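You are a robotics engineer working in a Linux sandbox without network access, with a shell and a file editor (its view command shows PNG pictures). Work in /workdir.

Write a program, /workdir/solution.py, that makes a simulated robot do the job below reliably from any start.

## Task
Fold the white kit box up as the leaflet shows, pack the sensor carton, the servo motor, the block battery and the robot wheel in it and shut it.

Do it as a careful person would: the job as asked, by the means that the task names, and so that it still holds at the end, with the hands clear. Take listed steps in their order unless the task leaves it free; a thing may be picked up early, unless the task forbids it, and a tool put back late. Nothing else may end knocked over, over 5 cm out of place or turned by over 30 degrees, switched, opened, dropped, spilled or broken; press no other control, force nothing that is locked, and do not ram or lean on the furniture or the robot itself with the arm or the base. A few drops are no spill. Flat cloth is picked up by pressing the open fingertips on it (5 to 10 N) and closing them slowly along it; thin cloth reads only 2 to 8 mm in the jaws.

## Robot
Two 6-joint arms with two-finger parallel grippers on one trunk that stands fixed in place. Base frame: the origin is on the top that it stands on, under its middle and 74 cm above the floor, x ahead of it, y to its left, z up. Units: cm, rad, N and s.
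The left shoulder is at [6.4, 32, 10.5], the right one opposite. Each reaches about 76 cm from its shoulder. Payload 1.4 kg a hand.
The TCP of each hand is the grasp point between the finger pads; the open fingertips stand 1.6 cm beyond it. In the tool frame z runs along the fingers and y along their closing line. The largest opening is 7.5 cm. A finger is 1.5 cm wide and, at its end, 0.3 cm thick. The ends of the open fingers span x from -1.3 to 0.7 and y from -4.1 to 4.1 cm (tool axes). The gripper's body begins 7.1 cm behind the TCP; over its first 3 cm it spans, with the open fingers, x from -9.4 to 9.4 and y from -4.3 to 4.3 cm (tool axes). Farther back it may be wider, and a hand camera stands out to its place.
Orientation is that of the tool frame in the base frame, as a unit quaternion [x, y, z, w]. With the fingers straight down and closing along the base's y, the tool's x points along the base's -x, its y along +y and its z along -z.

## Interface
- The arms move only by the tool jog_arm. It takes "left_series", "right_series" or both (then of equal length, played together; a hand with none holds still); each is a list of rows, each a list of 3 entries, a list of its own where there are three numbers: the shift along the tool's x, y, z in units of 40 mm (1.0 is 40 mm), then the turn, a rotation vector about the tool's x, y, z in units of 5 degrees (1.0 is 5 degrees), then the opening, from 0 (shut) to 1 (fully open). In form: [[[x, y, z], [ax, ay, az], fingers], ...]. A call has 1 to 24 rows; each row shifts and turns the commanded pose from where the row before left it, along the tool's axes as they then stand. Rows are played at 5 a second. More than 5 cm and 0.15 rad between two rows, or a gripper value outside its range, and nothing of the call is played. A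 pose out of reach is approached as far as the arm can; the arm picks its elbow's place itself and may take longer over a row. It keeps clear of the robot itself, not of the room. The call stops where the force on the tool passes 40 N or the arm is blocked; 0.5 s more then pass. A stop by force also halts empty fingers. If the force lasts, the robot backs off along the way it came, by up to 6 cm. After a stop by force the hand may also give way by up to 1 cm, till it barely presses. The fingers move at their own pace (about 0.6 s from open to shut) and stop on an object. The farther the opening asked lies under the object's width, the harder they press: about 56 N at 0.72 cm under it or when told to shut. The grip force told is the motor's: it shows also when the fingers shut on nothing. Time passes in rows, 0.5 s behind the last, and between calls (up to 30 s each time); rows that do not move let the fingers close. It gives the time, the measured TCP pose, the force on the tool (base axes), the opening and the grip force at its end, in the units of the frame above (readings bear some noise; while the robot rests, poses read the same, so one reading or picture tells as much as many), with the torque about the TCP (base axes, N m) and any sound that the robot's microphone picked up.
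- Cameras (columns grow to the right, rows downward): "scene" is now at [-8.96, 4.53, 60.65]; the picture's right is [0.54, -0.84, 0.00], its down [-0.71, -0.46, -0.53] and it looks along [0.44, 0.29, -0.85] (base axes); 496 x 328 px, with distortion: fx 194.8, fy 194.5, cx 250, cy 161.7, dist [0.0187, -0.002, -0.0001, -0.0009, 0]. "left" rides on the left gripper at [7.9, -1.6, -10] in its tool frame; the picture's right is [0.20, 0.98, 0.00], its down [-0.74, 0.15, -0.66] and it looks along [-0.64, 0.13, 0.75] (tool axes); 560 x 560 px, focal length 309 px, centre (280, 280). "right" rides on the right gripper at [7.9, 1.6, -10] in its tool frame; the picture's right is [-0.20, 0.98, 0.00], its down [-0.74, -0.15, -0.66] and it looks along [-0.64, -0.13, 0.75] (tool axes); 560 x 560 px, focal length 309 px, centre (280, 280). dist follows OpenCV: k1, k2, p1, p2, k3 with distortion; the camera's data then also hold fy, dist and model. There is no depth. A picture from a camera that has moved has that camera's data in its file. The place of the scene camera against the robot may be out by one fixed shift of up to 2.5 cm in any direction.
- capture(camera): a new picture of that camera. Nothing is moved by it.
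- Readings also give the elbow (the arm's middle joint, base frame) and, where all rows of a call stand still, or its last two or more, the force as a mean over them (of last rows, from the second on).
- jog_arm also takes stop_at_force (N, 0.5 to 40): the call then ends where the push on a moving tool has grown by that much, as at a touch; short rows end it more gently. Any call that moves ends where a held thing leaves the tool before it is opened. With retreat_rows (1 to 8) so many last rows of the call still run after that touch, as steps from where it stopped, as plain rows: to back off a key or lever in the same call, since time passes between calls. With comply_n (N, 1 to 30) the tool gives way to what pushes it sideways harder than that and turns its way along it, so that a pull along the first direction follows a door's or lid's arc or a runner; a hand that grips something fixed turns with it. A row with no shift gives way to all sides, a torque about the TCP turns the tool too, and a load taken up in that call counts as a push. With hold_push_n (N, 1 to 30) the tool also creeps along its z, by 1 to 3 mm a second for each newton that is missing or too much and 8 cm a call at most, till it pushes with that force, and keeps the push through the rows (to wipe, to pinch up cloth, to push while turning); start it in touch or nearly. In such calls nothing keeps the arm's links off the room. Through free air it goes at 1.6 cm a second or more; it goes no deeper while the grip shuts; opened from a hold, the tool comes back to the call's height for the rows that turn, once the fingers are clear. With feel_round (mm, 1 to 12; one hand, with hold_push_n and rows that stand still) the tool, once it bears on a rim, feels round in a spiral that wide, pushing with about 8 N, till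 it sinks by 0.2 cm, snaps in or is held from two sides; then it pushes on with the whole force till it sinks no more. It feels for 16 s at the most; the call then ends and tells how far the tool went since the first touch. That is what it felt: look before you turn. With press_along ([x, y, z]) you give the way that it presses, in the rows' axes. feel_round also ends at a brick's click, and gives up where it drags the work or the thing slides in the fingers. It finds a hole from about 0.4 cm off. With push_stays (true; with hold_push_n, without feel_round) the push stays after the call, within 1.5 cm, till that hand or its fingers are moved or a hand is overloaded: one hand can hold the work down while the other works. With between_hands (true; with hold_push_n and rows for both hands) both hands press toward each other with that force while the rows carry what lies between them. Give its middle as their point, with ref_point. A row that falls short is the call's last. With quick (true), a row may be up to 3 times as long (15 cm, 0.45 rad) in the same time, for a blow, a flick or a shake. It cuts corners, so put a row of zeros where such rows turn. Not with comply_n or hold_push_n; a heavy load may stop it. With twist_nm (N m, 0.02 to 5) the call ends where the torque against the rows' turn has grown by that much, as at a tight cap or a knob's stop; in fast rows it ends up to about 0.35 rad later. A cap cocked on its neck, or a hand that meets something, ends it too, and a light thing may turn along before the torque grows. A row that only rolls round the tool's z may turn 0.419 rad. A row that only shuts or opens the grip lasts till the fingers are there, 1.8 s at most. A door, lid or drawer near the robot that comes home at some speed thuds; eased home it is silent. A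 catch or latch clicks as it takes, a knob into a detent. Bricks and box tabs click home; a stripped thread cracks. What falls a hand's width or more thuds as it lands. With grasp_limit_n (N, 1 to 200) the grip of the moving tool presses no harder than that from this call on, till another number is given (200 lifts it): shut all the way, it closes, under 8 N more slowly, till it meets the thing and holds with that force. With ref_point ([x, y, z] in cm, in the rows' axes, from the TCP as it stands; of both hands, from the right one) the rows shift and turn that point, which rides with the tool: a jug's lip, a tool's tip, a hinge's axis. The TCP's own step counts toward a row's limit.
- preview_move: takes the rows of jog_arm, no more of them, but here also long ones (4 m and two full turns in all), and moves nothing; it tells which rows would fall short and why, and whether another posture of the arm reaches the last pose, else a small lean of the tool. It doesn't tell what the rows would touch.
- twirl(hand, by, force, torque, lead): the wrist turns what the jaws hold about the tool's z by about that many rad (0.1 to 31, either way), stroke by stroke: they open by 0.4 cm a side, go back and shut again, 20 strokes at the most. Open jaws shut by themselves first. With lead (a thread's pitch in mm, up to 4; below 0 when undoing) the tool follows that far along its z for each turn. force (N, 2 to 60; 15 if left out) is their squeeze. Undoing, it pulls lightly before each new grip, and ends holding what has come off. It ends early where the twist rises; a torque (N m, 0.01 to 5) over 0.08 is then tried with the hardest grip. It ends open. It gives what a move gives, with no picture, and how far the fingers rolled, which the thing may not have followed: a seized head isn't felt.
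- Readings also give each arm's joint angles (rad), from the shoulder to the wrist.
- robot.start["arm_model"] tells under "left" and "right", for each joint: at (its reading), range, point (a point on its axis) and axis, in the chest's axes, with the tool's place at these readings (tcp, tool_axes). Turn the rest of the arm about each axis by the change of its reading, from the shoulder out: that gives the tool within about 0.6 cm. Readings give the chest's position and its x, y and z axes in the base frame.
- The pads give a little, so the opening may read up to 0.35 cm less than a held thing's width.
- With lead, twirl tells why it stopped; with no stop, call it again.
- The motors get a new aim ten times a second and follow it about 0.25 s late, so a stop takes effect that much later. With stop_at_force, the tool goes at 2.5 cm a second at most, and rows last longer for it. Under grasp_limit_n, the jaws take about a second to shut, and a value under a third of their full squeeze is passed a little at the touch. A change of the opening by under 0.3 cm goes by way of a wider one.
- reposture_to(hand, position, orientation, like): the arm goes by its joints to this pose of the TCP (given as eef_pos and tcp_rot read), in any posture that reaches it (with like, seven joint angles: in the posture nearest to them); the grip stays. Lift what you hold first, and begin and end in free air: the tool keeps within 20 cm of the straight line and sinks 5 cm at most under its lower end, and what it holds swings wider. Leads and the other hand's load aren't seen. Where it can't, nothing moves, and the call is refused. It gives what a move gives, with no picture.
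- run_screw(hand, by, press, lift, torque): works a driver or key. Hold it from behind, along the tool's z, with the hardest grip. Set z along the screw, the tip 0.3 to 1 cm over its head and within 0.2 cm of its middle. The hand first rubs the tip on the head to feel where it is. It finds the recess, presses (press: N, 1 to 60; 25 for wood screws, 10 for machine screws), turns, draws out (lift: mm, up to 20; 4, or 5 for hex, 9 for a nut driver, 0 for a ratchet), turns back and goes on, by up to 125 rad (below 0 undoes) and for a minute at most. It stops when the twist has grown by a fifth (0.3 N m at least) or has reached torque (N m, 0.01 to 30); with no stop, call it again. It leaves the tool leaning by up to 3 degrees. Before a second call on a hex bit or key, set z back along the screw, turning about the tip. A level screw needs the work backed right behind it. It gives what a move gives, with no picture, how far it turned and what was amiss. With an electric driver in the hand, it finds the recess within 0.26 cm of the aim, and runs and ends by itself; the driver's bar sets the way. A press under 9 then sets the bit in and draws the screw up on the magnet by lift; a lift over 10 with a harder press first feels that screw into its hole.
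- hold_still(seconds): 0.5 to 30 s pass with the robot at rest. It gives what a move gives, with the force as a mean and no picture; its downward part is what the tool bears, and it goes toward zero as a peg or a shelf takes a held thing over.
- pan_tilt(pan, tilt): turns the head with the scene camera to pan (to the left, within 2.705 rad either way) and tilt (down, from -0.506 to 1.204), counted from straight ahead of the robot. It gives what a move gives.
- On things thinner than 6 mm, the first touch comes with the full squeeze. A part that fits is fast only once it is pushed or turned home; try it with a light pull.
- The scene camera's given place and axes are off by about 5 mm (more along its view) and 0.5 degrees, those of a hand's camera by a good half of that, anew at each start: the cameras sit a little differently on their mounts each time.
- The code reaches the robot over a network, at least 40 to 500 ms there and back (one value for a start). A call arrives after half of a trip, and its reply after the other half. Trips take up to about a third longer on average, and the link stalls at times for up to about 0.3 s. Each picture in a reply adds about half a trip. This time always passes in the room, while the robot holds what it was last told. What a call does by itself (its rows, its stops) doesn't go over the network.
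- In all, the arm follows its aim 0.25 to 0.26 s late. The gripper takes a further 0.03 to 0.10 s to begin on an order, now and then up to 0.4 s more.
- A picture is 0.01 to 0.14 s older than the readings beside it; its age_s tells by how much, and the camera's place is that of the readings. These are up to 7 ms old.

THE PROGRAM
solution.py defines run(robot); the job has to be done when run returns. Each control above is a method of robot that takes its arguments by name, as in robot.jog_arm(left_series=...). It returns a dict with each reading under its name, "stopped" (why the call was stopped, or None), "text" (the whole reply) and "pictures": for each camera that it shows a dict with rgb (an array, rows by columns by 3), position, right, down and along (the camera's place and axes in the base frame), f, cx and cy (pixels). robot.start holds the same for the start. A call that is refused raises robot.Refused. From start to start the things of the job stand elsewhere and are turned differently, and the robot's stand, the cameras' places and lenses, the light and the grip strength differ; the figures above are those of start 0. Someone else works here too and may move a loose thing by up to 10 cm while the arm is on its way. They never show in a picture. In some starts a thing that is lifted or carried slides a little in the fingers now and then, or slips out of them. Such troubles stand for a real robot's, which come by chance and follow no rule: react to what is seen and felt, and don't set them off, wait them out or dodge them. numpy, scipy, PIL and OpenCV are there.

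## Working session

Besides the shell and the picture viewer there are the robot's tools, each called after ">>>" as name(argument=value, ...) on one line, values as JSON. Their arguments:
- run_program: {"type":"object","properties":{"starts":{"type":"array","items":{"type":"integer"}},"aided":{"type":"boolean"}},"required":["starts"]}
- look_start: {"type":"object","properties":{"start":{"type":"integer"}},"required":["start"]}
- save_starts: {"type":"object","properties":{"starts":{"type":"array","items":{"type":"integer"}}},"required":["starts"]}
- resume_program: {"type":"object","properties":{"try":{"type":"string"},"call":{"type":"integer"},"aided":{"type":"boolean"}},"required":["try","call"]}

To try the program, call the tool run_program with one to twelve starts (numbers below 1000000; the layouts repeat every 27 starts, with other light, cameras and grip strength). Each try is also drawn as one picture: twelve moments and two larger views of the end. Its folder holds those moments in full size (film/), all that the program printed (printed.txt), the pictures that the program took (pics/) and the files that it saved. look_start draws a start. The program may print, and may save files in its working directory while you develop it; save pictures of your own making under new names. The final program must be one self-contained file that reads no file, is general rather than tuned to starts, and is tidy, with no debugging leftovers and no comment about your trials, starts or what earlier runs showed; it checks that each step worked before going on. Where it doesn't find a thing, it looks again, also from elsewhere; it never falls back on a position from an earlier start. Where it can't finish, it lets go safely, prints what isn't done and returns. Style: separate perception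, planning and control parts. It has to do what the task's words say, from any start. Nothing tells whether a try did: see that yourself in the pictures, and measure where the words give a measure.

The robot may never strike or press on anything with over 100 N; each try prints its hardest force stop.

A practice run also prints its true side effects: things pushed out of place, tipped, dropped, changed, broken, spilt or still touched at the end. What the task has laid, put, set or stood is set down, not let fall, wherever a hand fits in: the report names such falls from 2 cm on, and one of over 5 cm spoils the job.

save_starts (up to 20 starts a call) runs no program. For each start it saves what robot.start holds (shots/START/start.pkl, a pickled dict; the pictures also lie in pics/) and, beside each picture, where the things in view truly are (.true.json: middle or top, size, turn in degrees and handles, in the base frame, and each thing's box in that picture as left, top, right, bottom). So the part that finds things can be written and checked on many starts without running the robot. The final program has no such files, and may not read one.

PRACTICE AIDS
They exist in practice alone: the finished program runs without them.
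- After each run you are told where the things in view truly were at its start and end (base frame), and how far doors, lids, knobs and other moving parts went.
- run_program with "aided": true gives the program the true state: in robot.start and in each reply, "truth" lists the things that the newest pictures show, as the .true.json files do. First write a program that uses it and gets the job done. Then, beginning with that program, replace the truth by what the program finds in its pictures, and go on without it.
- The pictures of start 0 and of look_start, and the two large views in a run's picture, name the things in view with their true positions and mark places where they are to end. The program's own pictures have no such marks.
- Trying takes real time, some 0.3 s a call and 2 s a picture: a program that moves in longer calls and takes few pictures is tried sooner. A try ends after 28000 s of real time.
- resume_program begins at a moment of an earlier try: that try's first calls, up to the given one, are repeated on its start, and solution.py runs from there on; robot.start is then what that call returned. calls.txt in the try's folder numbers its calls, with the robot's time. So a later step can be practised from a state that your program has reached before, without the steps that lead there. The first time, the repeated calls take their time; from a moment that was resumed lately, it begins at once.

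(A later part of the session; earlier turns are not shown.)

```bash
cd /workdir; cat > tools/resume.py <<'E'
# usage: resume.py RUNDIR MARK[@CALL] -> patches solution.py with the state at that mark (or at a later call, replaying the rows)
import sys,pickle,glob,numpy as np
d=glob.glob(f'/workdir/runs/{sys.argv[1]}*')[0]; name,_,call=sys.argv[2].partition('@'); S=pickle.load(open(d+'/states.pkl','rb')); log=pickle.load(open(d+'/log.pkl','rb'))
total=len(open(d+'/calls.txt').read().strip().split('\n')); n=len(log)-1
k,st=S[name]
if call:
    exec(open('/workdir/src/a_geometry.py').read()); k2=int(call)-(total-n); st=pickle.loads(st); A=st['arms']
    for nm,kw,out in log[k+1:k2+1]:
        for h in HANDS:
            if h+'_series' in kw:
                p,R=forward(h,A['aim'][h])
                for s,w,o in kw[h+'_series']: p=p+R@np.array(s)*4; R=R@from_rotvec(np.radians(5)*np.array(w)); A['opening'][h]=o*7.5
                A['aim'][h]=inverse(h,p,R)[0]; A['goal'][h]=inverse(h,np.array(out[h+'_eef_pos']),Rotation.from_quat(out[h+'_tcp_rot']).as_matrix())[0]
    later=[l for l in S['looks'] if l[0]>k2]; st['E']=pickle.loads(later[0][2]); st['holding']={}
    k,st=k2,pickle.dumps(st)
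s=open('/workdir/solution.py').read().replace('RESUME = None','RESUME = %r'%st.hex(),1)
open('/workdir/solution.py','w').write(s); print('try',d.split('/')[-1],'call',total-n+k)
E
cat > exp/t.py <<'E'
def straddle(d,z=2.4):
    h='left'; ax=lambda s:hanging(-Y,s*28*X); f=-int(np.sign(ax(1)[0,1])); now=d.here(h).but(force=-6*Z)
    print(d.E.x[36:], d.angles)
    st=[Stop((3.0,3,z+.2),ax(.3),3.9,fingertip(f,3.9),(0,0,-6)),Stop((3.3,3,z-.4),ax(.05),3.7,fingertip(f,3.7),(0,0,-3)),Stop((4.6,3,z-.4),ax(0),2.3,fingertip(f,2.3))]
    d.follow(h,through([now]+st,.6)); d.note('in',h)
    return Stop([HALF_LENGTH-.36,3,z],ax(0),0.0)
def main(d):
    h='left'; g=straddle(d)
    d.follow(h,[g]*3,12); d.note('p12',h); print(d.arms.reading[h+'_gripper_force'])
    for lim in (12,20,30):
        for rep in range(2):
            d.follow(h,[g]*3,lim); d.note('p%d'%lim,h)
            path=through([g,g.but(force=-.7*lim*Z),g.but(force=-.9*lim*Z).shifted(-1*Z)],.3)
            for part in np.array_split(np.array(path),2): d.follow(h,list(part)); d.note('drag',h)
            print(d.arms.reading[h+'_gripper_force'])
            d.follow(h,[path[-1].but(force=0*Z)]*2); d.note('rest',h)
            d.follow(h,[path[-1].but(force=0*Z,opening=1.4)]*2+[g.but(opening=1.4)]*3); d.note('up',h)
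    d.follow(h,[g.but(opening=3.)]*2+[from_above(g.but(opening=3.),7)],200); d.note('off',h)
E
./mk.sh exp/c2.py exp/t.py; python3 tools/resume.py 036 sqS-@260
```

```text
try 036_start6 call 260
```

>>> resume_program(try="036_start6", call=260, aided=true)

```text
start 6: the program ran to its end; ended at 615 s after 33 calls; force stops 2, the hardest at 43 N; side effects: kit box is still touched; picture: runs/037_start6/film.png
truly, at the start (base frame, cm): white kit box middle [25.6, -11.7, 0.2], turned 101.0 degrees; sensor carton middle [29.9, 18.9, 1.3], turned -109.0 degrees; white kit box inside top [25.5, -11.7, 0.3], turned 101.0 degrees; servo motor middle [21.8, 22.3, 1.4], turned -118.0 degrees; block battery middle [25.2, 30.4, 1.3], turned -107.0 degrees; robot wheel middle [33.1, 27.1, 1.3], turned -113.0 degrees; white kit box left front ear middle [36.8, -20.2, 0.2], turned to -0.0 degrees (shut 90.0, open 0.0); kit tray middle [27.5, 24.6, 0.6], turned -113.0 degrees; white kit box left side middle [27.7, -22.0, 0.2], turned to -0.0 degrees (shut 90.0, open 0.0); white kit box front wall middle [34.5, -9.9, 0.2], turned to -0.0 degrees (shut 90.0, open 0.0); white kit box wall top middle [37.1, -9.4, 0.2], turned to -0.0 degrees (shut 90.0, open 0.0); white kit box inner wall middle [39.7, -8.9, 0.2], turned to 0.0 degrees (shut 90.0, open 0.0); white kit box left back ear middle [18.9, -23.8, 0.2], turned to 0.0 degrees (shut 90.0, open 0.0); white kit box back wall middle [16.8, -13.5, 0.2], turned to -0.0 degrees (shut 90.0, open 0.0); white kit box right front ear middle [32.6, 0.4, 0.2], turned to -0.0 degrees (shut 90.0, open 0.0); white kit box left lid wing middle [10.1, -24.5, 0.2], turned to 0.0 degrees (shut 90.0, open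 0.0)
truly, at the end (base frame, cm): white kit box middle [24.3, -18.0, 0.2], turned 98.0 degrees; sensor carton middle [29.9, 18.9, 1.3], turned -109.0 degrees; servo motor middle [21.8, 22.3, 1.4], turned -118.0 degrees; block battery middle [25.2, 30.4, 1.3], turned -107.0 degrees; robot wheel middle [33.1, 27.1, 1.3], turned -113.0 degrees; white kit box right side middle [22.8, -7.6, 0.2], turned to 0.2 degrees (shut 90.0, open 0.0); white kit box back wall middle [15.4, -19.3, 0.2], turned to 0.0 degrees (shut 90.0, open 0.0); white kit box right back ear middle [13.9, -8.9, 0.2], turned to 0.9 degrees (shut 90.0, open 0.0); white kit box front wall middle [33.3, -16.6, 0.2], turned to 0.1 degrees (shut 90.0, open 0.0); white kit box right front ear middle [31.9, -6.2, 0.2], turned to -0.0 degrees (shut 90.0, open 0.0); white kit box wall top middle [35.9, -16.2, 0.2], turned to -0.0 degrees (shut 90.0, open 0.0); white kit box left side middle [25.9, -28.4, 0.2], turned to 0.0 degrees (shut 90.0, open 0.0); white kit box left back ear middle [17.0, -29.7, 0.2], turned to 0.2 degrees (shut 90.0, open 0.0); white kit box inner wall middle [38.5, -15.8, 0.2], turned to -0.0 degrees (shut 90.0, open 0.0); white kit box lid middle [7.0, -20.5, 0.2], turned to -0.0 degrees (shut 90.0, open 0.0); white kit box left front ear middle [35.0, -27.0, 0.2], turned to 0.2 degrees (shut 90.0, open 0.0)
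truly, parts that move: white kit box left front ear turns from 90 (shut) to 0 (open) degrees: -0 at the start, -0 to 0.3 on the way, 0.2 at the end; white kit box left side turns from 90 (shut) to 0 (open) degrees: -0 at the start, -0.1 to 0.1 on the way, 0 at the end; white kit box front wall turns from 90 (shut) to 0 (open) degrees: -0 at the start, -0 to 0.1 on the way, 0.1 at the end; white kit box wall top turns from 90 (shut) to 0 (open) degrees: -0 at the start, -0 to -0 on the way, -0 at the end; white kit box inner wall turns from 90 (shut) to 0 (open) degrees: 0 at the start, 0 to 0 on the way, -0 at the end; white kit box left back ear turns from 90 (shut) to 0 (open) degrees: 0 at the start, 0 to 0.2 on the way, 0.2 at the end; white kit box back wall turns from 90 (shut) to 0 (open) degrees: -0 at the start, -0 to 0.2 on the way, 0 at the end; white kit box right front ear turns from 90 (shut) to 0 (open) degrees: -0 at the start, -0 to -0 on the way, -0 at the end
[25.64 -5.57  1.4 ] {'front wall': 90, 'wall top': 90, 'inner wall': 90, 'back wall': 0.2, 'lid': -0.0, 'flap': 0.0, ('side', 1): 84.0, ('front ear', 1): 89.5, ('back ear', 1): 89.5, ('wing', 1): 0.2, ('side', -1): 86.5, ('front ear', -1): 80.5, ('back ear', -1): 89.0, ('wing', -1): 0.2}
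in      t570 [5.6 2.7 2. ] F[ 1. -0. -1.] w2.28  box [24.3, -17.9, 0.2] 98.0 t0
p12     t571 [6.2 2.7 2.5] F[ 0. -0. -1.] w0.02 
30.3
p12     t572 [6.3 2.7 2.5] F[ 0. -0. -1.] w0.02 
drag    t574 [6.6 2.7 1.1] F[ 0. -0. -5.] w0.02 
drag    t575 [ 6.9  2.8 -0.2] F[ 0.  0. -6.] w0.02 
30.8
rest    t576 [6.9 2.9 0.1] F[-0. -0.  3.] w0.02 
up      t578 [6.4 2.5 2.2] F[0. 0. 3.] w1.39 
p12     t579 [6.5 2.5 2.4] F[0. 0. 2.] w0.01  box [24.3, -18.0, 0.2] 98.0 t0
drag    t580 [6.7 2.7 1. ] F[ 0. -0. -4.] w0.01 
drag    t582 [ 6.9  2.8 -0.2] F[ 0.  0. -6.] w0.01 
10.1
rest    t582 [6.8 2.8 0.2] F[-0. -0.  2.] w0.01 
up      t584 [6.3 2.3 2.3] F[0. 0. 2.] w1.37 
p20     t586 [6.3 2.4 2.3] F[0. 0. 2.] w0.01 
drag    t587 [ 7.1  2.6 -0.2] F[ 0.  0. -5.] w0.01 
drag    t588 [ 7.1  2.7 -0.3] F[  0.   0. -13.] w0.01 
1.6
rest    t589 [6.8 2.8 0.1] F[-0. -0.  3.] w0.01 
up      t591 [6.5 2.5 2.2] F[0. 0. 3.] w1.38 
p20     t593 [6.5 2.5 2.4] F[0. 0. 2.] w0.02 
drag    t594 [ 7.1  2.6 -0.2] F[ 0.  0. -5.] w0.02 
drag    t595 [ 7.1  2.6 -0.3] F[ -0.   0. -13.] w0.02 
10.1
rest    t596 [6.8 2.9 0.4] F[-0. -0.  2.] w0.02 
up      t598 [6.5 2.4 2.3] F[-0.  0.  2.] w1.40 
p30     t600 [6.5 2.4 2.4] F[0. 0. 2.] w0.00 
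drag    t601 [ 7.1  2.5 -0.2] F[ 1. -0. -6.] w0.00 
drag    t603 [ 7.1  2.5 -0.4] F[  0.   1. -22.] w0.00 
20.2
rest    t604 [6.9 2.8 0.1] F[-0. -0.  3.] w0.00 
up      t606 [6.4 2.4 2.3] F[0. 0. 2.] w1.41 
p30     t607 [6.5 2.4 2.4] F[-0.  0.  1.] w0.01 
drag    t609 [ 7.3  2.5 -0.2] F[ 1.  0. -6.] w0.01 
drag    t610 [ 7.2  2.6 -0.4] F[  0.   1. -21.] w0.01 
29.2
rest    t611 [ 6.9  2.8 -0. ] F[-0.  0.  4.] w0.01 
up      t613 [6.6 2.6 2.1] F[0. 0. 4.] w1.43 
off     t615 [6.7 2.7 6.7] F[0. 0. 4.] w3.00
```

```bash
cd /workdir; paste <(cut -c1-70 runs/036_start6/calls.txt) <(cut -c1-70 runs/037_start6/calls.txt) | awk 'NR<=12 || (NR>36 && NR<75)' | cut -c1-130; ls runs/037_start6; head -30 runs/036_start6/printed.txt | cut -c1-170
```

```text
1 1.4 s jog_arm	1 1.4 s jog_arm
2 2.8 s jog_arm	2 2.8 s jog_arm
3 10.1 s jog_arm	3 10.1 s jog_arm
4 10.2 s capture	4 10.1 s capture
5 14.2 s jog_arm	5 14.1 s jog_arm
6 14.2 s capture	6 14.2 s capture
7 17.8 s jog_arm	7 17.8 s jog_arm
8 17.9 s capture	8 17.8 s capture
9 20.7 s jog_arm	9 20.6 s jog_arm
10 20.9 s capture	10 20.8 s capture
11 24.4 s jog_arm	11 24.6 s jog_arm
12 24.4 s capture	12 24.7 s capture
37 70.7 s capture	37 71.1 s capture
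38 72.4 s jog_arm	38 72.8 s jog_arm
39 72.5 s capture	39 72.9 s capture
40 74.2 s jog_arm	40 74.6 s jog_arm
41 75.0 s jog_arm	41 75.3 s jog_arm
42 75.8 s jog_arm	42 76.1 s jog_arm
43 76.5 s jog_arm	43 76.9 s jog_arm
44 79.3 s jog_arm	44 78.3 s jog_arm
45 80.1 s jog_arm	45 79.1 s jog_arm
46 83.7 s jog_arm	46 82.5 s jog_arm
47 85.5 s jog_arm	47 84.3 s jog_arm
48 88.3 s jog_arm	48 87.0 s jog_arm
49 88.3 s capture	49 87.1 s capture
50 93.6 s jog_arm	50 92.3 s jog_arm
51 96.0 s jog_arm	51 94.5 s jog_arm
52 100.8 s jog_arm	52 99.3 s jog_arm
53 100.8 s capture	53 99.3 s capture
54 102.9 s jog_arm	54 101.4 s jog_arm
55 103.7 s jog_arm	55 102.2 s jog_arm
56 104.4 s jog_arm	56 102.9 s jog_arm
57 108.9 s jog_arm	57 107.4 s jog_arm
58 139.4 s hold_still	58 137.9 s hold_still
59 141.4 s jog_arm	59 139.9 s jog_arm
60 144.2 s jog_arm	60 142.7 s jog_arm
61 144.3 s capture	61 142.7 s capture
62 147.6 s jog_arm	62 146.0 s jog_arm
63 151.2 s jog_arm	63 149.6 s jog_arm
64 152.3 s jog_arm	64 150.8 s jog_arm
65 152.4 s capture	65 150.8 s capture
66 154.3 s jog_arm	66 152.7 s jog_arm
67 155.0 s jog_arm	67 153.4 s jog_arm
68 155.8 s jog_arm	68 154.2 s jog_arm
69 156.6 s jog_arm	69 155.0 s jog_arm
70 159.4 s jog_arm	70 157.8 s jog_arm
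71 160.6 s jog_arm	71 159.3 s jog_arm
72 162.0 s jog_arm	72 160.7 s jog_arm
73 162.1 s capture	73 160.8 s capture
74 163.7 s jog_arm	74 162.6 s jog_arm
calls.txt
film
film.png
log.pkl
printed.txt
solution.py
states.pkl
seat [0.21 0.28 0.04]
seat [-0.06 -0.21  0.2 ]
== lift S+
ready   t66 [1.4 r 1 0 0]  box [25.6, -11.7, 0.2] 101.0 t0
BLOCKED stopped in row 1 (right hand): the force on the tool passed its limit 
rec     t71 [0.2 9.6 4.8] F[ 0. -1.  6.] w7.53  box [25.4, -11.8, 0.2] 102.0 t0
ready   t76 [1.5 r 1 0 0] 
touch   t80 [ 0.4  9.5 -0.3] F[  0.  -1. -29.] w7.11 [ 0.4 13.  -0.5] [ 0.4  5.9 -0.1] g15  box [25.4, -11.6, 0.2] 102.0 t0
lifted  t84 [0.3 8.8 1.1] F[  0.  -3. -24.] w6.22 [ 0.3 11.6  2.5] [ 0.2  6.  -0.3] g12 S+=45
left    t88 [-2.1  6.7 13.2] F[-1. -4.  8.] w0.01 S+=18
== over S+
ready   t104 [2.6 l 180 28 0] hold [4. 0.] lean 15 
bent    t109 [0.5 5.3 2.7] F[ 1. -5. -7.] w0.01 S+=138 fe+=-7 be+=-7
held    t139 [0.5 5.2 2.6] F[ 1. -5. -6.] w0.01 S+=140 fe+=-12 be+=-12
left    t144 [-2.9 12.5 16.2] F[-1.  1.  2.] w0.01 S+=84 fe+=-1 be+=-1
== lift S-
ready   t157 [1.5 r -1 0 0] 
BLOCKED stopped in row 1 (right hand): the force on the tool passed its limit 
rec     t162 [ 0.2 -9.3  4.6] F[-0. -0.  8.] w7.49  box [25.5, -12.0, 0.2] 102.0 t0
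ready   t168 [1.5 r -1 0 0] 
touch   t172 [ 0.2 -9.8 -0.3] F[ -0.   1. -32.] w6.63 [ 0.2 -6.5 -0.3] [  0.1 -13.1  -0.4] g10  box [25.6, -12.4, 0.2] 102.0 t0
lifted  t176 [ 0.4 -9.   1.3] F[  0.   1. -27.] w5.92 [ 0.4 -6.4 -0.1] [  0.4 -11.7   2.6] g13 S-=42 box [25.6, -12.4, 0.1] 102.0 t0
left    t180 [  5.5 -11.4  16.5] F[-3.  2.  6.] w0.02 S-=16 box [25.6, -12.4, 0.2] 102.0 t0
== over S-
ready   t200 [2.6 r 180 28 0] hold [0. 0.] lean 30  box [25.7, -12.5, 0.2] 102.0 t0
bent    t204 [-0.1 -5.8  2.1] F[-1.  7. -9.] w0.02 S-=140 fe-=-9 be-=-9 box [25.6, -12.5, 0.1] 102.0 t0
held    t235 [-0.1 -5.7  1.9] F[-1.  5. -6.] w0.02 S-=144 fe-=-24 be-=-24 box [25.6, -12.4, 0.1] 101.0 t0
  look r True (113, 214) fe-0~0(-10) be-0~0(-10)
left    t241 [  2.5 -15.    7.6] F[-4. -4.  5.] w0.02 S-=86 fe-=-10 be-=-10 box [25.6, -12.4, 0.2] 101.0 t0
goal [ 34.    -4.   150.01] 1.3 1 t241 
```

View /workdir/runs/037_start6/film.png

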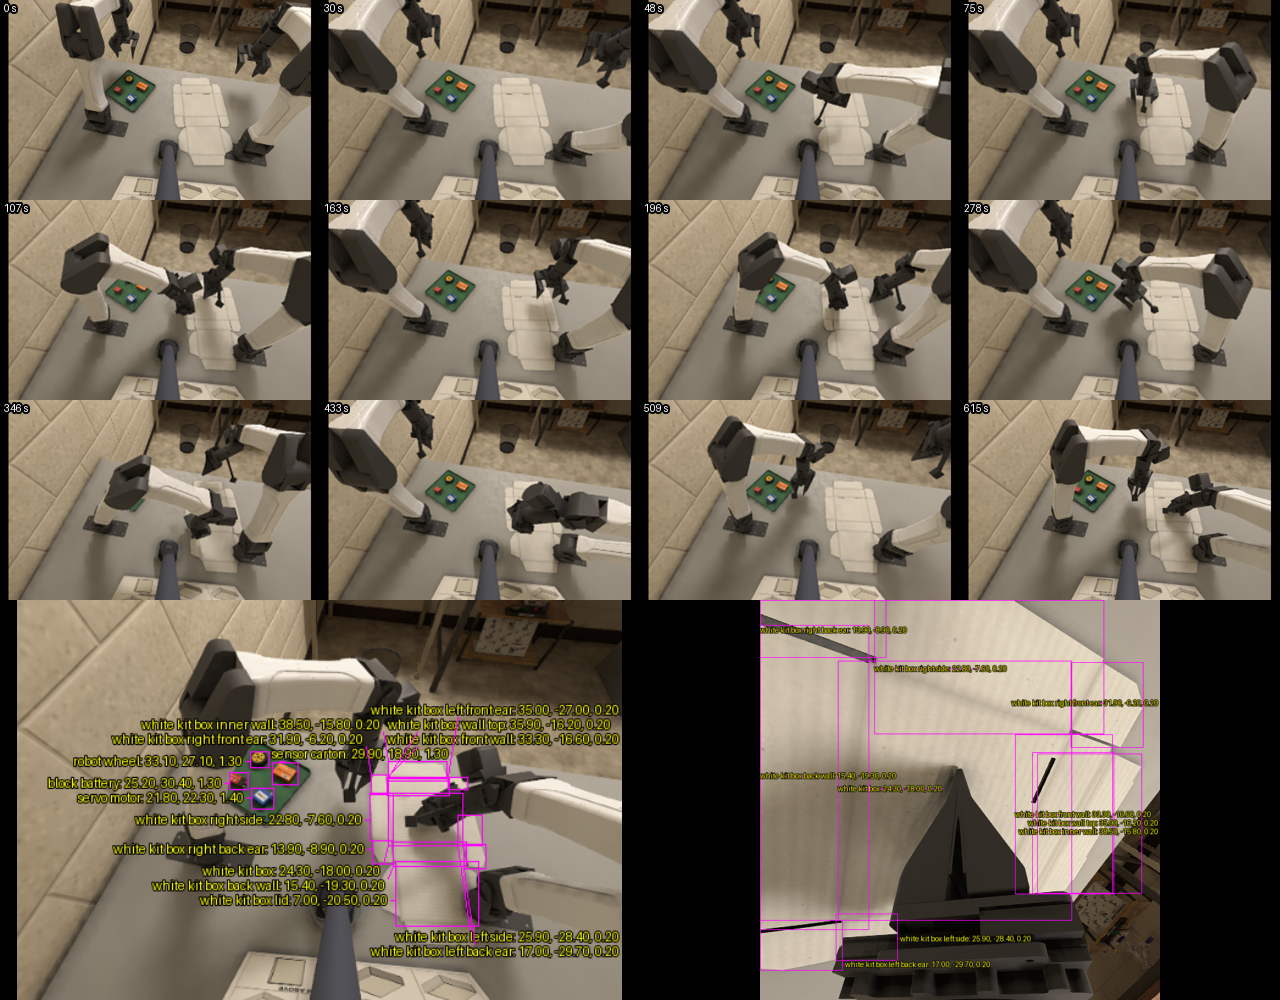

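```bash
cd /workdir; cat > /tmp/a.py <<'E'
import pickle,glob,numpy as np,sys
for r in ('036','034','035','033','032','031','030'):
  for d in glob.glob(f'runs/{r}*'):
    try: L=pickle.load(open(d+'/log.pkl','rb'))
    except Exception as e: continue
    for i,(n,k,o) in enumerate(L):
        if n=='jog_arm' and k.get('grasp_limit_n')==20:
            h='left' if 'left_series' in k else 'right'
            print(d[5:],i,h,'|'.join('%s %.2f g%.0f %s'%(np.round(L[j][2][h+'_ft_force']).astype(int),L[j][2][h+'_gripper_width'],L[j][2][h+'_gripper_force'],'STOP' if L[j][2]['stopped'] else '') for j in range(i-1,min(i+2,len(L)))))
            if o['stopped'] and r=='036': print('   ',o['stopped'],np.round(k[h+'_series'][0][0],2),np.round(k[h+'_series'][0][1],2))
E
python3 /tmp/a.py | cut -c1-330
```

```text
036_start6 35 right [ 0 -2 27] 7.48 g0 |[1 1 1] 7.03 g0 STOP|[-1 -2 -2] 7.53 g0 
    stopped in row 1 (right hand): the force on the tool passed its limit at 40 N (the readings are from after the stop); the commanded pose is now the measured one [-0.01 -0.24  0.05] [ 0.07 -0.05 -0.05]
036_start6 45 right [-2 -4 27] 7.46 g0 |[ 0  4 31] 7.11 g15 |[-3  3 29] 6.22 g12 
036_start6 71 right [-3  5 34] 7.44 g0 |[0 0 1] 6.81 g0 STOP|[ 0  0 -2] 7.49 g0 
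    stopped in row 1 (right hand): the force on the tool passed its limit at 40 N (the readings are from after the stop); the commanded pose is now the measured one [-0.04  0.16  0.03] [-0.01 -0.06  0.05]
036_start6 81 right [-2  2 34] 7.44 g0 |[-2 -1 32] 6.63 g10 |[ 0 -4 33] 5.92 g13 
036_start6 121 right [ 0  0 34] 7.44 g0 |[0 0 1] 7.15 g0 STOP|[ 0  0 -1] 7.48 g0 
    stopped in row 1 (right hand): the force on the tool passed its limit at 40 N (the readings are from after the stop); the commanded pose is now the measured one [ 0.04 -0.19  0.08] [ 0.03  0.09 -0.05]
036_start6 131 right [ 1  0 35] 7.39 g0 |[-2  3 35] 7.12 g16 |[-3  1 29] 5.74 g10 
034_start6 18 right [ 4  0 32] 7.49 g0 |[-4  2 28] 7.08 g16 |[-5  1 30] 5.72 g10 
034_start6 132 left [-5  1 28] 7.48 g0 |[ 0 -2  4] 7.17 g0 STOP|[ 0  0 -2] 7.47 g0 
034_start6 142 left [-5 -1 31] 7.45 g0 |[0 0 1] 7.15 g0 STOP|[-1  2 -2] 7.51 g0 
034_start6 152 left [-2 -2 34] 7.51 g0 |[ 0 -1  2] 7.19 g0 STOP|[ 0 -1 -2] 7.52 g0 
034_start6 177 left [ 0  5 32] 7.50 g0 |[0 0 2] 7.16 g0 STOP|[ 0  0 -2] 7.47 g0 
034_start6 187 left [ 0  3 31] 7.47 g0 |[ 1 -2  4] 7.15 g0 STOP|[-1  1 -1] 7.48 g0 
034_start6 197 left [ 2  2 31] 7.47 g0 |[ 0 -2  3] 7.15 g0 STOP|[ 0 -1 -1] 7.48 g0 
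034_start6 221 right [ 0 -7 33] 7.45 g0 |[-1  5 33] 6.88 g13 |[-3  1 32] 6.24 g13 
033_start6 21 right [-2 -6 32] 7.46 g0 |[ 0  5 30] 7.17 g16 |[-1 -1  2] 4.96 g0 STOP
031_start6 8 right [ 1 -2 30] 7.48 g0 |[-2  3 32] 6.92 g13 |[-2  2 29] 2.13 g0 
031_start6 19 right [ 4 -2 30] 7.32 g0 |[-3  5 30] 7.05 g17 |[ 0 -1 27] 0.00 g34 
031_start6 30 right [ 5  7 32] 7.40 g0 |[-1 -3 32] 6.41 g17 |[-2 -2 27] 2.00 g0 
031_start6 41 right [ 6  6 31] 7.40 g0 |[-3 -1 30] 6.59 g18 |[-2 -1 27] 2.15 g0 
031_start6 58 right [ 2  1 32] 7.50 g0 |[-3  2 30] 7.02 g16 |[-3  1 30] 6.37 g13 
031_start6 70 left [-1 -5 29] 7.43 g0 |[ 0  2 28] 6.94 g10 |[ 1  6 28] 5.86 g12 
030_start6 9 left [ 4 -6 28] 7.37 g0 |[-3  2 27] 6.78 g16 |[-5  4 29] 6.74 g17 
```

```bash
cd /workdir; cp -r src /tmp/src_ctx8; python3 - <<'E'
import re
p='src/c_shapes.py'; s=open(p).read()
s=s.replace("""        costs = [1.5 * abs(a[2, 1]) + 0.8 * abs(a[0, 2]) + abs(a[2, 2] + 0.73) for a in axes]
""","""        costs = [1.5 * abs(a[2, 1]) + 0.8 * abs(a[0, 2]) + abs(a[2, 2] + 0.73) for a in axes]
    elif name == 'wall top':
        spots, point = [(HALF_LENGTH - 0.55, v, WALL + 0.5) for v in (-6.5, -5, -3.5, 3.5, 5, 6.5)], np.array([-1.2, 0, 0.95])
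        ways = [(level(yaw + half), sway) for half in (0, 180) for yaw in (-60, -45, -25, 0, 25, 45, 60) for sway in (-25, 0, 25)]
        axes = [turn(way, np.radians(sway)) @ hanging(way, (45 if way[0] < 0 else 39) * way) for way, sway in ways]
        costs = [abs(sway) / 60 + 1 - abs(way[0]) for way, sway in ways]
""")
a=s.index("class FrontRoll(Task):"); b=s.index("class LidLift(Task):")
s=s[:a]+'''class FrontRoll(Task):
    """Rolls front wall, wall top and inner wall up over the ears, and squeezes them into a double wall.

    Once the front wall stands, one finger pushes the inner wall over and down while the other comes to back the front wall.
    """

    hold_on, hold_force = ('bottom',), 22
    options = [(abs(v) / 8 + abs(across) / 60 + abs(out - 25) / 30, (blades, v, out, across))
               for blades in (1, -1) for v in (-2, 0, 2) for out in (20, 28) for across in (-40, -30, -15, 0, 15, 30, 40)]
    # The leading fingertip's u and z, the share of the lean that is left, the opening, and the push along u and z.
    OVER_AND_DOWN = ((5.4, 8.0, 1, 0, -6, -1), (4.3, 7.5, 1, 3.5, -5.5, -4.5), (3.5, 6.7, 1, 6, -4, -7), (3.2, 5.8, 1, 4.4, -4, -9),
                     (3.0, 4.5, 0.9, 4.2, -3, -11), (3.0, 3, 0.5, 3.9, -1, -9), (3.2, 2, 0.1, 3.7, 0, -4), (4.6, 2, 0, 2.3, 0, 0))

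    def __init__(self, angles):
        super().__init__(angles)
        self.states, self.near = [self.raised(wall) for wall in np.linspace(angles['front wall'], 90, 5)], np.array([-4, 0, 0])

    def raised(self, wall):
        give = min((wall - self.angles['front wall']) / 2, 8)
        return {**self.angles, 'front wall': wall, **{name: self.angles[name] + give for name in FRONT_PARTS[1:]}}

    def legs(self, blades, v, out, across):
        def axes(share):
            return hanging(blades * Y, share * out * X + across * Y)

        def at(wall, **how):
            return push_on('inner wall', self.raised(wall), (16.4, v), -X, np.interp(wall, (10, 50), (1.3, 2)), axes(1), finger=finger, **how)

        finger, start = -int(np.sign(axes(1)[0, 1])), self.angles['front wall']
        up = [at(wall, force=np.interp(wall - start, (0, 8, 70), (1.5, 4, 3))) for wall in np.linspace(start, 84, int(abs(84 - start) / 5) + 2)]
        over = [Stop((u, v, z), axes(share), opening, fingertip(finger, opening), (along, 0, down))
                for u, z, share, opening, along, down in self.OVER_AND_DOWN if u < max(up[-1].place[0], 4.7)]
        ready = at(start, gap=2.2)
        return [[from_above(ready, 7), ready], [at(start, gap=1.1)] + up + through(up[-1:] + over, 0.6),
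                [FrontLatch.pinch(blades, v, across)] * 3]


class FrontLatch(Task):
    """One hand keeps the double wall together while the other presses its top down, till the tabs catch."""

    hold_on, hold_force = ('wall top',), 26

    def __init__(self, angles, blades, v, across):
        super().__init__({**angles, **dict.fromkeys(FRONT_PARTS, 90)})
        self.still, self.near = {}, HALF_LENGTH * X
        self.options = [(abs(place - v) / 12 + abs(lean - across) / 80, (blades, place, lean))
                        for place in (-4, -2, 0, 2, 4) for lean in (-40, -30, -15, 0, 15, 30, 40)]

    @staticmethod
    def pinch(blades, v, across):
        return Stop([HALF_LENGTH - 0.36, v, 2.0], hanging(blades * Y, across * Y), 0.0)

    def legs(self, *option):
        return [[self.pinch(*option)]]


'''+s[b:]
s=s.replace("""    PRESS, SPAN = 32, 6.9
""","""    PRESS, PUSH, SPAN = 25, 5, 6.9
""").replace("-press * Z - 3 * shut * self.out)","-press * Z - self.PUSH * shut * self.out)").replace("for push in (0.7, 1.4, 2.1, 2.7)]","for push in np.arange(1, self.PUSH + 0.1, 0.8)]")
s=s.replace("pinned, gripping = stop(seated, FULL_OPENING, self.PRESS - 2, 0.15)","pinned, gripping = stop(seated, FULL_OPENING, self.PRESS, 0.15)").replace("((0.3, 25), (0.7, 18), (1.1, 10), (1.1, 4))","((0.3, 20), (0.7, 15), (1.1, 9), (1.1, 4))")
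open(p,'w').write(s)
p='src/c_zplanner.py'; s=open(p).read()
s=s.replace("task.hold_on[0] in WALLS\n","places[0, 2] > 1\n")
open(p,'w').write(s)
p='src/e_job.py'; s=open(p).read()
s=s.replace("""    def hold(self, hand, stop):
        now = self.holding.get(hand)
        if now is None or not np.allclose(now.tcp, stop.tcp) or not np.allclose(now.axes, stop.axes):
            self.let_go(OTHER[hand])
            self.park(OTHER[hand])
            self.fly(hand, way_into(stop)[0])
            self.follow(hand, through([self.here(hand)] + way_into(stop)[1:], 1.5))
""","""    def hold(self, hand, stop):
        now = self.holding.get(hand)
        if now is None or not np.allclose(now.tcp, stop.tcp) or not np.allclose(now.axes, stop.axes):
            self.let_go(OTHER[hand])
            self.park(OTHER[hand])
            self.fly(hand, way_into(stop)[0])
            self.glide(hand, way_into(stop)[1:])
""")
open(p,'w').write(s)
E
cat > exp/roll.py <<'E'
def latched(d): A=d.true_angles(); return A['wall top']>80 and abs(A['inner wall']-90)<10
def roll_front(d):
    hand,(arc,shut)=d.begin(FrontRoll(d.angles)); blades,v,out,across=d.choice[2]; o=OTHER[hand]
    d.follow(hand,arc); d.note('bent',hand); d.STEP=0
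    d.follow(hand,shut,40); d.note('shut',hand); g=shut[0]
    d.follow(hand,[g]*3,14); d.note('p14',hand)
    path=through([g,g.but(force=-10*Z),g.but(force=-13*Z).shifted(-.8*Z)],.3); d.follow(hand,path); d.note('drag',hand)
    d.follow(hand,[path[-1].but(force=0*Z)]*2+[path[-1].but(force=0*Z,opening=1.3)]*2+[g.but(opening=1.3).shifted(.6*Z)]*3); d.note('up',hand)
    d.let_go(o); d.park(o)
    T=FrontLatch(d.angles,blades,v,across); w,ch=d.planner.choose(T,[hand]); print('latch',round(w,1),ch and (ch[1],ch[2].place,ch[2].axes[:,2]))
    if ch:
        g=T.pinch(*ch[1]).shifted(.4*Z); d.glide(hand,[g.but(opening=1.3)],.7); d.follow(hand,[g]*3,10); d.note('p10',hand); d.holding[hand]=g
        st=ch[2]; way=way_into(st); d.fly(o,way[0]); d.glide(o,way[1:3]); d.note('top',o); last=way[2]
        for f in (8,15,21,27,32):
            n=st.but(force=-f*Z); d.follow(o,between(last,n)); last=n; d.note('F%d'%f,o); print('   read',d.arms.reading[o+'_ft_force'],d.arms.width(hand))
            if d.arms.sounds or np.linalg.norm(d.arms.reading[o+'_ft_force'])>31: break
        if not d.arms.sounds:
            d.follow(hand,[g]*3,25); d.note('p25',hand); d.follow(hand,[g]*3,8)
            d.follow(hand,through([g,g.but(force=-8*Z).shifted(-1*Z),g.but(force=0*Z).shifted(-Z)],.3)); d.note('drag',hand)
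            for s in (1,-1): d.follow(hand,through([g,g.but(force=s*5*X),g],.3)); d.note('wiggle',hand)
        d.holding.pop(hand); d.holding[o]=last; d.let_go(o); d.note('off',o); d.park(o)
    free=g.but(opening=3.)
    d.end(hand,[free,free,from_above(free,7)],{n:(90,3) for n in FRONT_PARTS})
    if not latched(d): d.mark('fail'); raise Failed('not latched')
Dev.roll_front=roll_front
E
cat > exp/t.py <<'E'
SIM=dict(box=(26,-6,170),catch=True,angles={'right side':86,'left side':86,'left front ear':85,'right front ear':85,'left back ear':85,'right back ear':85,'inner wall':23})
def main(d):
    d.CONTACTS=2
    do(d,('roll',None))
E
./mk.sh exp/c2.py exp/roll.py exp/t.py; cp solution.py /tmp/x.py; time python3 mim/go.py /tmp/x.py 2>&1 | cut -c1-220 | tail -32
```

```text
step    t16 [14.   0.9  3.8] F[-2.  0.  2.] w-0.12 FW=13 WT=8 IW=37 | inner wall/l f-1 0 3
step    t17 [11.9  0.9  6. ] F[-4.  0.  0.] w-0.12 FW=33 IW=39 | inner wall/l f-1 0 5
step    t19 [8.9 0.9 7.6] F[-5.  1. -4.] w-0.12 FW=57 WT=9 | inner wall/l f-1 0 5
step    t20 [5.8 0.9 7.8] F[-4.  0. -3.] w-0.12 FW=81 fe+=89 fe-=89 | inner wall/l f-1 0 4
step    t22 [4.6 0.3 7.2] F[-2. -1. -5.] w3.50 FW=90 WT=11 IW=44 fe+=90 fe-=90 | inner wall/l f-1 0 4
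step    t24 [6.5 0.6 2.2] F[-3. -0. -2.] w4.41 FW=55 WT=1 IW=25 | 
step    t25 [7.  0.6 0.8] F[-2.  0. -4.] w4.01 IW=27 HITS {('left rail', 'inner wall'): 4.6} | l rail/inner wall 3
step    t27 [7.3 0.6 1.6] F[-2. -0.  1.] w2.32 FW=74 IW=21 HITS {('left rail', 'inner wall'): 4.6} | inner wall/l f1 1 3
bent    t27 [7.3 0.6 1.6] F[-2. -0.  1.] w2.32  | inner wall/l f1 1 3
shut    t28 [6.5 0.5 1.7] F[ 0. -1.  1.] w0.55 FW=90 WT=-3 IW=12 | l front ear/front wall 28, l front ear/wall top 8, l front ear/l f-1 0 38, front wall/l f1 0 16, front wall/l f1 1 16, wall top/l f1 1 8
p14     t29 [6.5 0.5 1.7] F[ 0. -1.  1.] w0.59  | l front ear/front wall 13, l front ear/l f-1 0 13, front wall/l f1 0 4, front wall/l f1 1 4, wall top/l f1 1 5
drag    t31 [6.5 0.3 1.1] F[  0.  -0. -15.] w0.59 IW=15 | l front ear/front wall 12, l front ear/l f-1 0 8, l front ear/l f-1 1 4, front wall/l f1 0 7, front wall/l f1 1 7
up      t33 [7.1 0.1 1.9] F[-0. -1.  5.] w1.35 FW=80 WT=1 IW=23 S-=83 fe-=88 HITS {('left rail', 'inner wall'): 5.1} | l front ear/front wall 3, l front ear/l f-1 0 3, wall top/l f1 1 4
latch 1.4 ((-1, 4, 40), array([ 6.11, -3.5 ,  5.19]), array([ 0.5 ,  0.5 , -0.71]))
p10     t42 [6.1 4.  4.9] F[ -4.  -8. -12.] w1.56 FW=77 WT=5 IW=30 BW=3 W+=2 box [-1.2  4.6  3.9] [ -7. -25.  -3.] HITS {('left rail', 'inner wall'): 29.0} | l front ear/front wall 2, l front ear/l f-1 0 3, wall top/l f1
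top     t47 [ 7.1 -2.5  5.6] F[ 2.  1. -1.] w-0.12 S-=81 box [-1.2  4.5  3.7] [ -7. -24.  -2.] HITS {('left rail', 'inner wall'): 25.2} | l front ear/front wall 3, l front ear/l f-1 0 4, wall top/l f1 1 12, l rail/inner 
F8      t48 [ 6.  -2.5  2.7] F[ 1.  1. -2.] w-0.12  box [-1.2  4.5  3.7] [ -7. -24.  -2.] HITS {('left rail', 'inner wall'): 21.1} | l front ear/front wall 3, l front ear/l f-1 0 4, wall top/l f1 1 12, l rail/inner wall 
   read [ 2.4 -0.4  2.9] 1.57
F15     t49 [ 5.1 -2.6  0.9] F[ 1.  0. -4.] w-0.12  box [-1.2  4.5  3.7] [ -7. -24.  -2.] HITS {('left rail', 'inner wall'): 20.8} | l front ear/front wall 4, l front ear/l f-1 0 4, wall top/l f1 1 10, l rail/inner wall 
   read [2.2 0.1 5.3] 1.56
F21     t50 [ 4.9 -2.5  0.5] F[-0. -0. -7.] w-0.12  box [-1.2  4.4  3.7] [ -7. -24.  -2.] HITS {('left rail', 'inner wall'): 20.8} | l front ear/front wall 3, l front ear/l f-1 0 4, wall top/l f1 1 10, l rail/inner wall 
   read [ 0.3  2.2 11.8] 1.56
F27     t51 [ 4.9 -2.5  0.3] F[ -1.  -1. -12.] w-0.12  box [-1.3  4.4  3.7] [ -7. -24.  -2.] HITS {('left rail', 'inner wall'): 20.5} | l front ear/front wall 3, l front ear/l f-1 0 4, wall top/l f1 1 12, l rail/inner wa
   read [-0.2  3.1 18.1] 1.56
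F32     t51 [ 4.9 -2.5  0.3] F[ -1.  -0. -17.] w-0.12  box [-1.3  4.4  3.7] [ -7. -24.  -2.] HITS {('left rail', 'inner wall'): 20.3} | l front ear/front wall 3, l front ear/l f-1 0 4, wall top/l f1 1 10, l rail/inner wa
   read [-0.   3.4 23.1] 1.55
p25     t53 [5.6 3.8 5.2] F[ -3.  -8. -12.] w0.59 FW=90 WT=-2 IW=9 S-=79 fe-=90 box [-1.   4.1  3.6] [ -6. -24.   0.] HITS {('left rail', 'inner wall'): 32.1} | l front ear/front wall 14, l front ear/wall top 4, l front 
drag    t56 [6.3 2.7 4.5] F[ -4.  -7. -14.] w2.33 FW=66 WT=9 IW=41 BW=1 fe-=84 box [-1.6  4.4  3.2] [ -7. -20.  -4.] HITS {('left rail', 'inner wall'): 23.5} | l side/r f-1 3 4, l front ear/front wall 2, l front ear/l f-
wiggle  t57 [6.4 2.9 4.6] F[-2. -1. -6.] w2.07 FW=69 IW=37 box [-1.5  4.3  3.1] [ -6. -20.  -3.] HITS {('left rail', 'inner wall'): 20.0} | l side/r f-1 3 2, l front ear/front wall 4, l front ear/l f-1 0 4, wall top/l f1
wiggle  t58 [4.6 3.3 4.9] F[ 0. -3. -6.] w1.49 FW=76 WT=3 IW=25 S-=77 fe-=86 box [-2.7  4.3  3. ] [ -6. -19.  -1.] HITS {('left rail', 'inner wall'): 15.4} | l front ear/front wall 6, l front ear/l f-1 0 7, wall top/l f1
off     t61 [ 7.1 -6.6  7.2] F[-1. -0.  0.] w-0.12  box [-2.6  4.2  3. ] [ -6. -19.  -0.] HITS {('left rail', 'inner wall'): 9.7} | l front ear/front wall 6, l front ear/l f-1 0 6, wall top/l f1 0 4, wall top/l f1 1 4, l
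left    t67 [ 9.  -0.7 10. ] F[0. 1. 1.] w-0.12 FW=44 WT=1 fe+=86 W+=1 S-=80 fe-=89 HITS {('left rail', 'inner wall'): 8.0} | 
real	0m28.909s
user	0m25.190s
sys	0m0.318s
```

```bash
cd /workdir; grep -n -i "crease\|yield\|catch\|plastic" mim/sim.py | cut -c1-230 | head -30; cat mim/go.py | cut -c1-200
```

```text
27:    def __init__(s,box=(24,-14,90),items=None,seed=0,mu_f=.5,mu_t=.4,mu_c=.4,kc=.0134,keep=.52,Lmin=6,fric=1.,err=0.,catch=False,angles=None,obst=''):
28:        s.rng=rng=np.random.default_rng(seed); s.keep=keep; s.catch=catch; meshes=[]; act=[]; eq=[]
75:        s.crease()
81:    def crease(s):
90:            mujoco.mj_step(m,d,10); s.crease()
93:            if s.catch and not d.eq_active[e+3] and A['back wall']>86 and A['lid']+A['back wall']>177 and A['lid flap']>80: d.eq_active[e+3:e+5]=1; s.sounds.append('click')
143:        mujoco.mj_step(s.m,s.d,10); s.crease()
# usage: go.py exp/file.py [python kwargs for Sim]
import os; os.environ["OMP_NUM_THREADS"]=os.environ["OPENBLAS_NUM_THREADS"]="1"
import sys,glob,traceback; sys.path[:0]=['/workdir/mim','/workdir/tools']
from sim import Sim; from mont import mont
src=''.join(open(f).read() for f in sorted(glob.glob('/workdir/src/[a-e]_*.py'))+['/workdir/dev/harness.py']+sys.argv[1].split(','))
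open('/tmp/mimsrc.py','w').write(src); exec(compile(src,'/tmp/mimsrc.py','exec'))
for kw in sys.argv[2:] or ['']:
    kw=eval('dict(%s)'%kw); ARG=kw.pop('arg',None); sim=Sim(**{**globals().get('SIM',{}),**kw}); d=Dev(Rec(sim),sim); print('---',kw,ARG)
    try: main(d)
    except Exception: traceback.print_exc(limit=-2)
if d.ims: mont(d.ims,'/workdir/view/a.png',4,labels=['']*99)
```

```bash
cd /workdir; sed -n 60,96p mim/sim.py | cut -c1-260
```

```text
        for n,(x,y,a) in (items or {}).items():
            sz,m,c=ITEMS[n]; g=f'type="cylinder" size=".024 .009"' if 'wheel' in n else f'type="box" size="{S_(np.array(sz)/200)}"'
            its+=f'<body name="{n}" pos="{x/100} {y/100} {sz[2]/200+.003}" quat="{Q_(rz(np.radians(a)))}"><freejoint/><geom name="{n}" {g} mass="{m}" rgba="{c}" friction=".5"/></body>'
        bodies=panel('bottom',None)+arm('left')+arm('right')+its
        for n in ('front wall','wall top','inner wall','back wall','lid'): eq.append(f'<joint name="{n}" joint1="{n}" polycoef="1.5708 0 0 0 0" active="false" solref=".01 1"/>')
        xml=f'''<mujoco><compiler angle="radian"/><option timestep=".002" integrator="implicitfast" cone="elliptic" impratio="10"/>
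        <default><geom solref=".004 1" solimp=".99 .999 .0005"/><default class="card"><geom density="200" friction="{mu_c}" rgba=".95 .93 .85 1"/></default>
        <default class="fing"><geom friction="{mu_f} .005" condim="4" rgba=".3 .3 .35 1" contype="5"/></default><default class="arm"><geom rgba=".45 .5 .6 1"/></default></default>
        <asset>{''.join(meshes)}</asset><worldbody><geom name="table" type="plane" size="1 1 1" friction="{mu_t}"/><geom name="mast" type="capsule" size=".03" fromto="-.01 0 .05 -.01 0 .6" rgba=".3 .3 .5 1" friction=".5"/>{obst}{bodies}</worldbody>
        <contact><exclude body1="leftf1" body2="leftf-1"/><exclude body1="rightf1" body2="rightf-1"/></contact><equality>{''.join(eq)}</equality><actuator>{''.join(act)}</actuator></mujoco>'''
        s.m=m=mujoco.MjModel.from_xml_string(xml); s.d=d=mujoco.MjData(m)
        s.qa={h:m.joint(h+'0').qposadr[0] for h in SIDE}; s.ua={h:m.actuator(h+'0').id for h in SIDE}
        s.hn=[n for n in PAN if n!='bottom']; s.ha=np.array([m.joint(n).qposadr[0] for n in s.hn]); s.hi=np.zeros(len(s.hn)); s.lo=s.hi.copy(); s.hj=np.array([m.joint(n).id for n in s.hn]); s.My=np.array([.016*max(PAN[n][4],Lmin) for n in s.hn])
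        for n,a in (angles or {}).items():
            i=s.hn.index(n); d.qpos[s.ha[i]]=np.radians(a); s.hi[i]=np.radians(np.interp(a,s.REST[1],s.REST[0]))
        s.crease()
        s.off={h:rng.normal(0,err,6)*[1,1,1,2,2,2] for h in SIDE}; s.cmd={}; s.gt={}; s.gaim={}; s.sounds=[]; s.frames=[]; s.hits={}; s.maxf=0
        for h in SIDE:
            q=np.array([0,.2,1.4,1.45,1.57,0]); d.qpos[s.qa[h]:s.qa[h]+8]=[*q,.0375,.0375]; d.ctrl[s.ua[h]:s.ua[h]+7]=[*q,.0375]; s.cmd[h]=fk(h,q-s.off[h]); s.gt[h]=s.gaim[h]=.0375
        s.items=list(items or {}); s.step(10); s.start=s.read()
    REST=np.array([(0,0),(14,0),(19,3),(33,10),(44,16),(55,24),(88,40),(115,54),(138,65),(172,84),(230,112)]).T
    def crease(s):
        s.hi=np.maximum(s.hi,s.d.qpos[s.ha]); rest=np.radians(np.interp(np.degrees(s.hi),*s.REST))
        s.m.qpos_spring[s.ha]=rest; s.m.jnt_stiffness[s.hj]=s.My/np.maximum(s.hi-rest,np.radians(14))
    def angles(s): return dict(zip(s.hn,np.degrees(s.d.qpos[s.ha])))
    def step(s,n):
        m,d=s.m,s.d
        for _ in range(n):
            for h in SIDE:
                s.gaim[h]+=np.clip(s.gt[h]-s.gaim[h],-.00125,.00125); d.ctrl[s.ua[h]+6]=s.gaim[h]
            mujoco.mj_step(m,d,10); s.crease()
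            A=s.angles(); e=m.equality('front wall').id
            if not d.eq_active[e] and A['front wall']>82 and A['wall top']+A['inner wall']>174 and abs(A['wall top']-90)<30: d.eq_active[e:e+3]=1; s.sounds.append('click')
            if s.catch and not d.eq_active[e+3] and A['back wall']>86 and A['lid']+A['back wall']>177 and A['lid flap']>80: d.eq_active[e+3:e+5]=1; s.sounds.append('click')
        for (a,b),f in s.contacts().items():
            if any(k in a+b for k in ('motor','rail','cam','stalk','fore','upper','w4')) and 'servo' not in a+b or ('left f' in a+b and 'right f' in a+b and a.count('finger')+b.count('finger')==2): s.hits[a,b]=round(max(f,s.hits.get((a,b),0)),1)
    def contacts(s):
```

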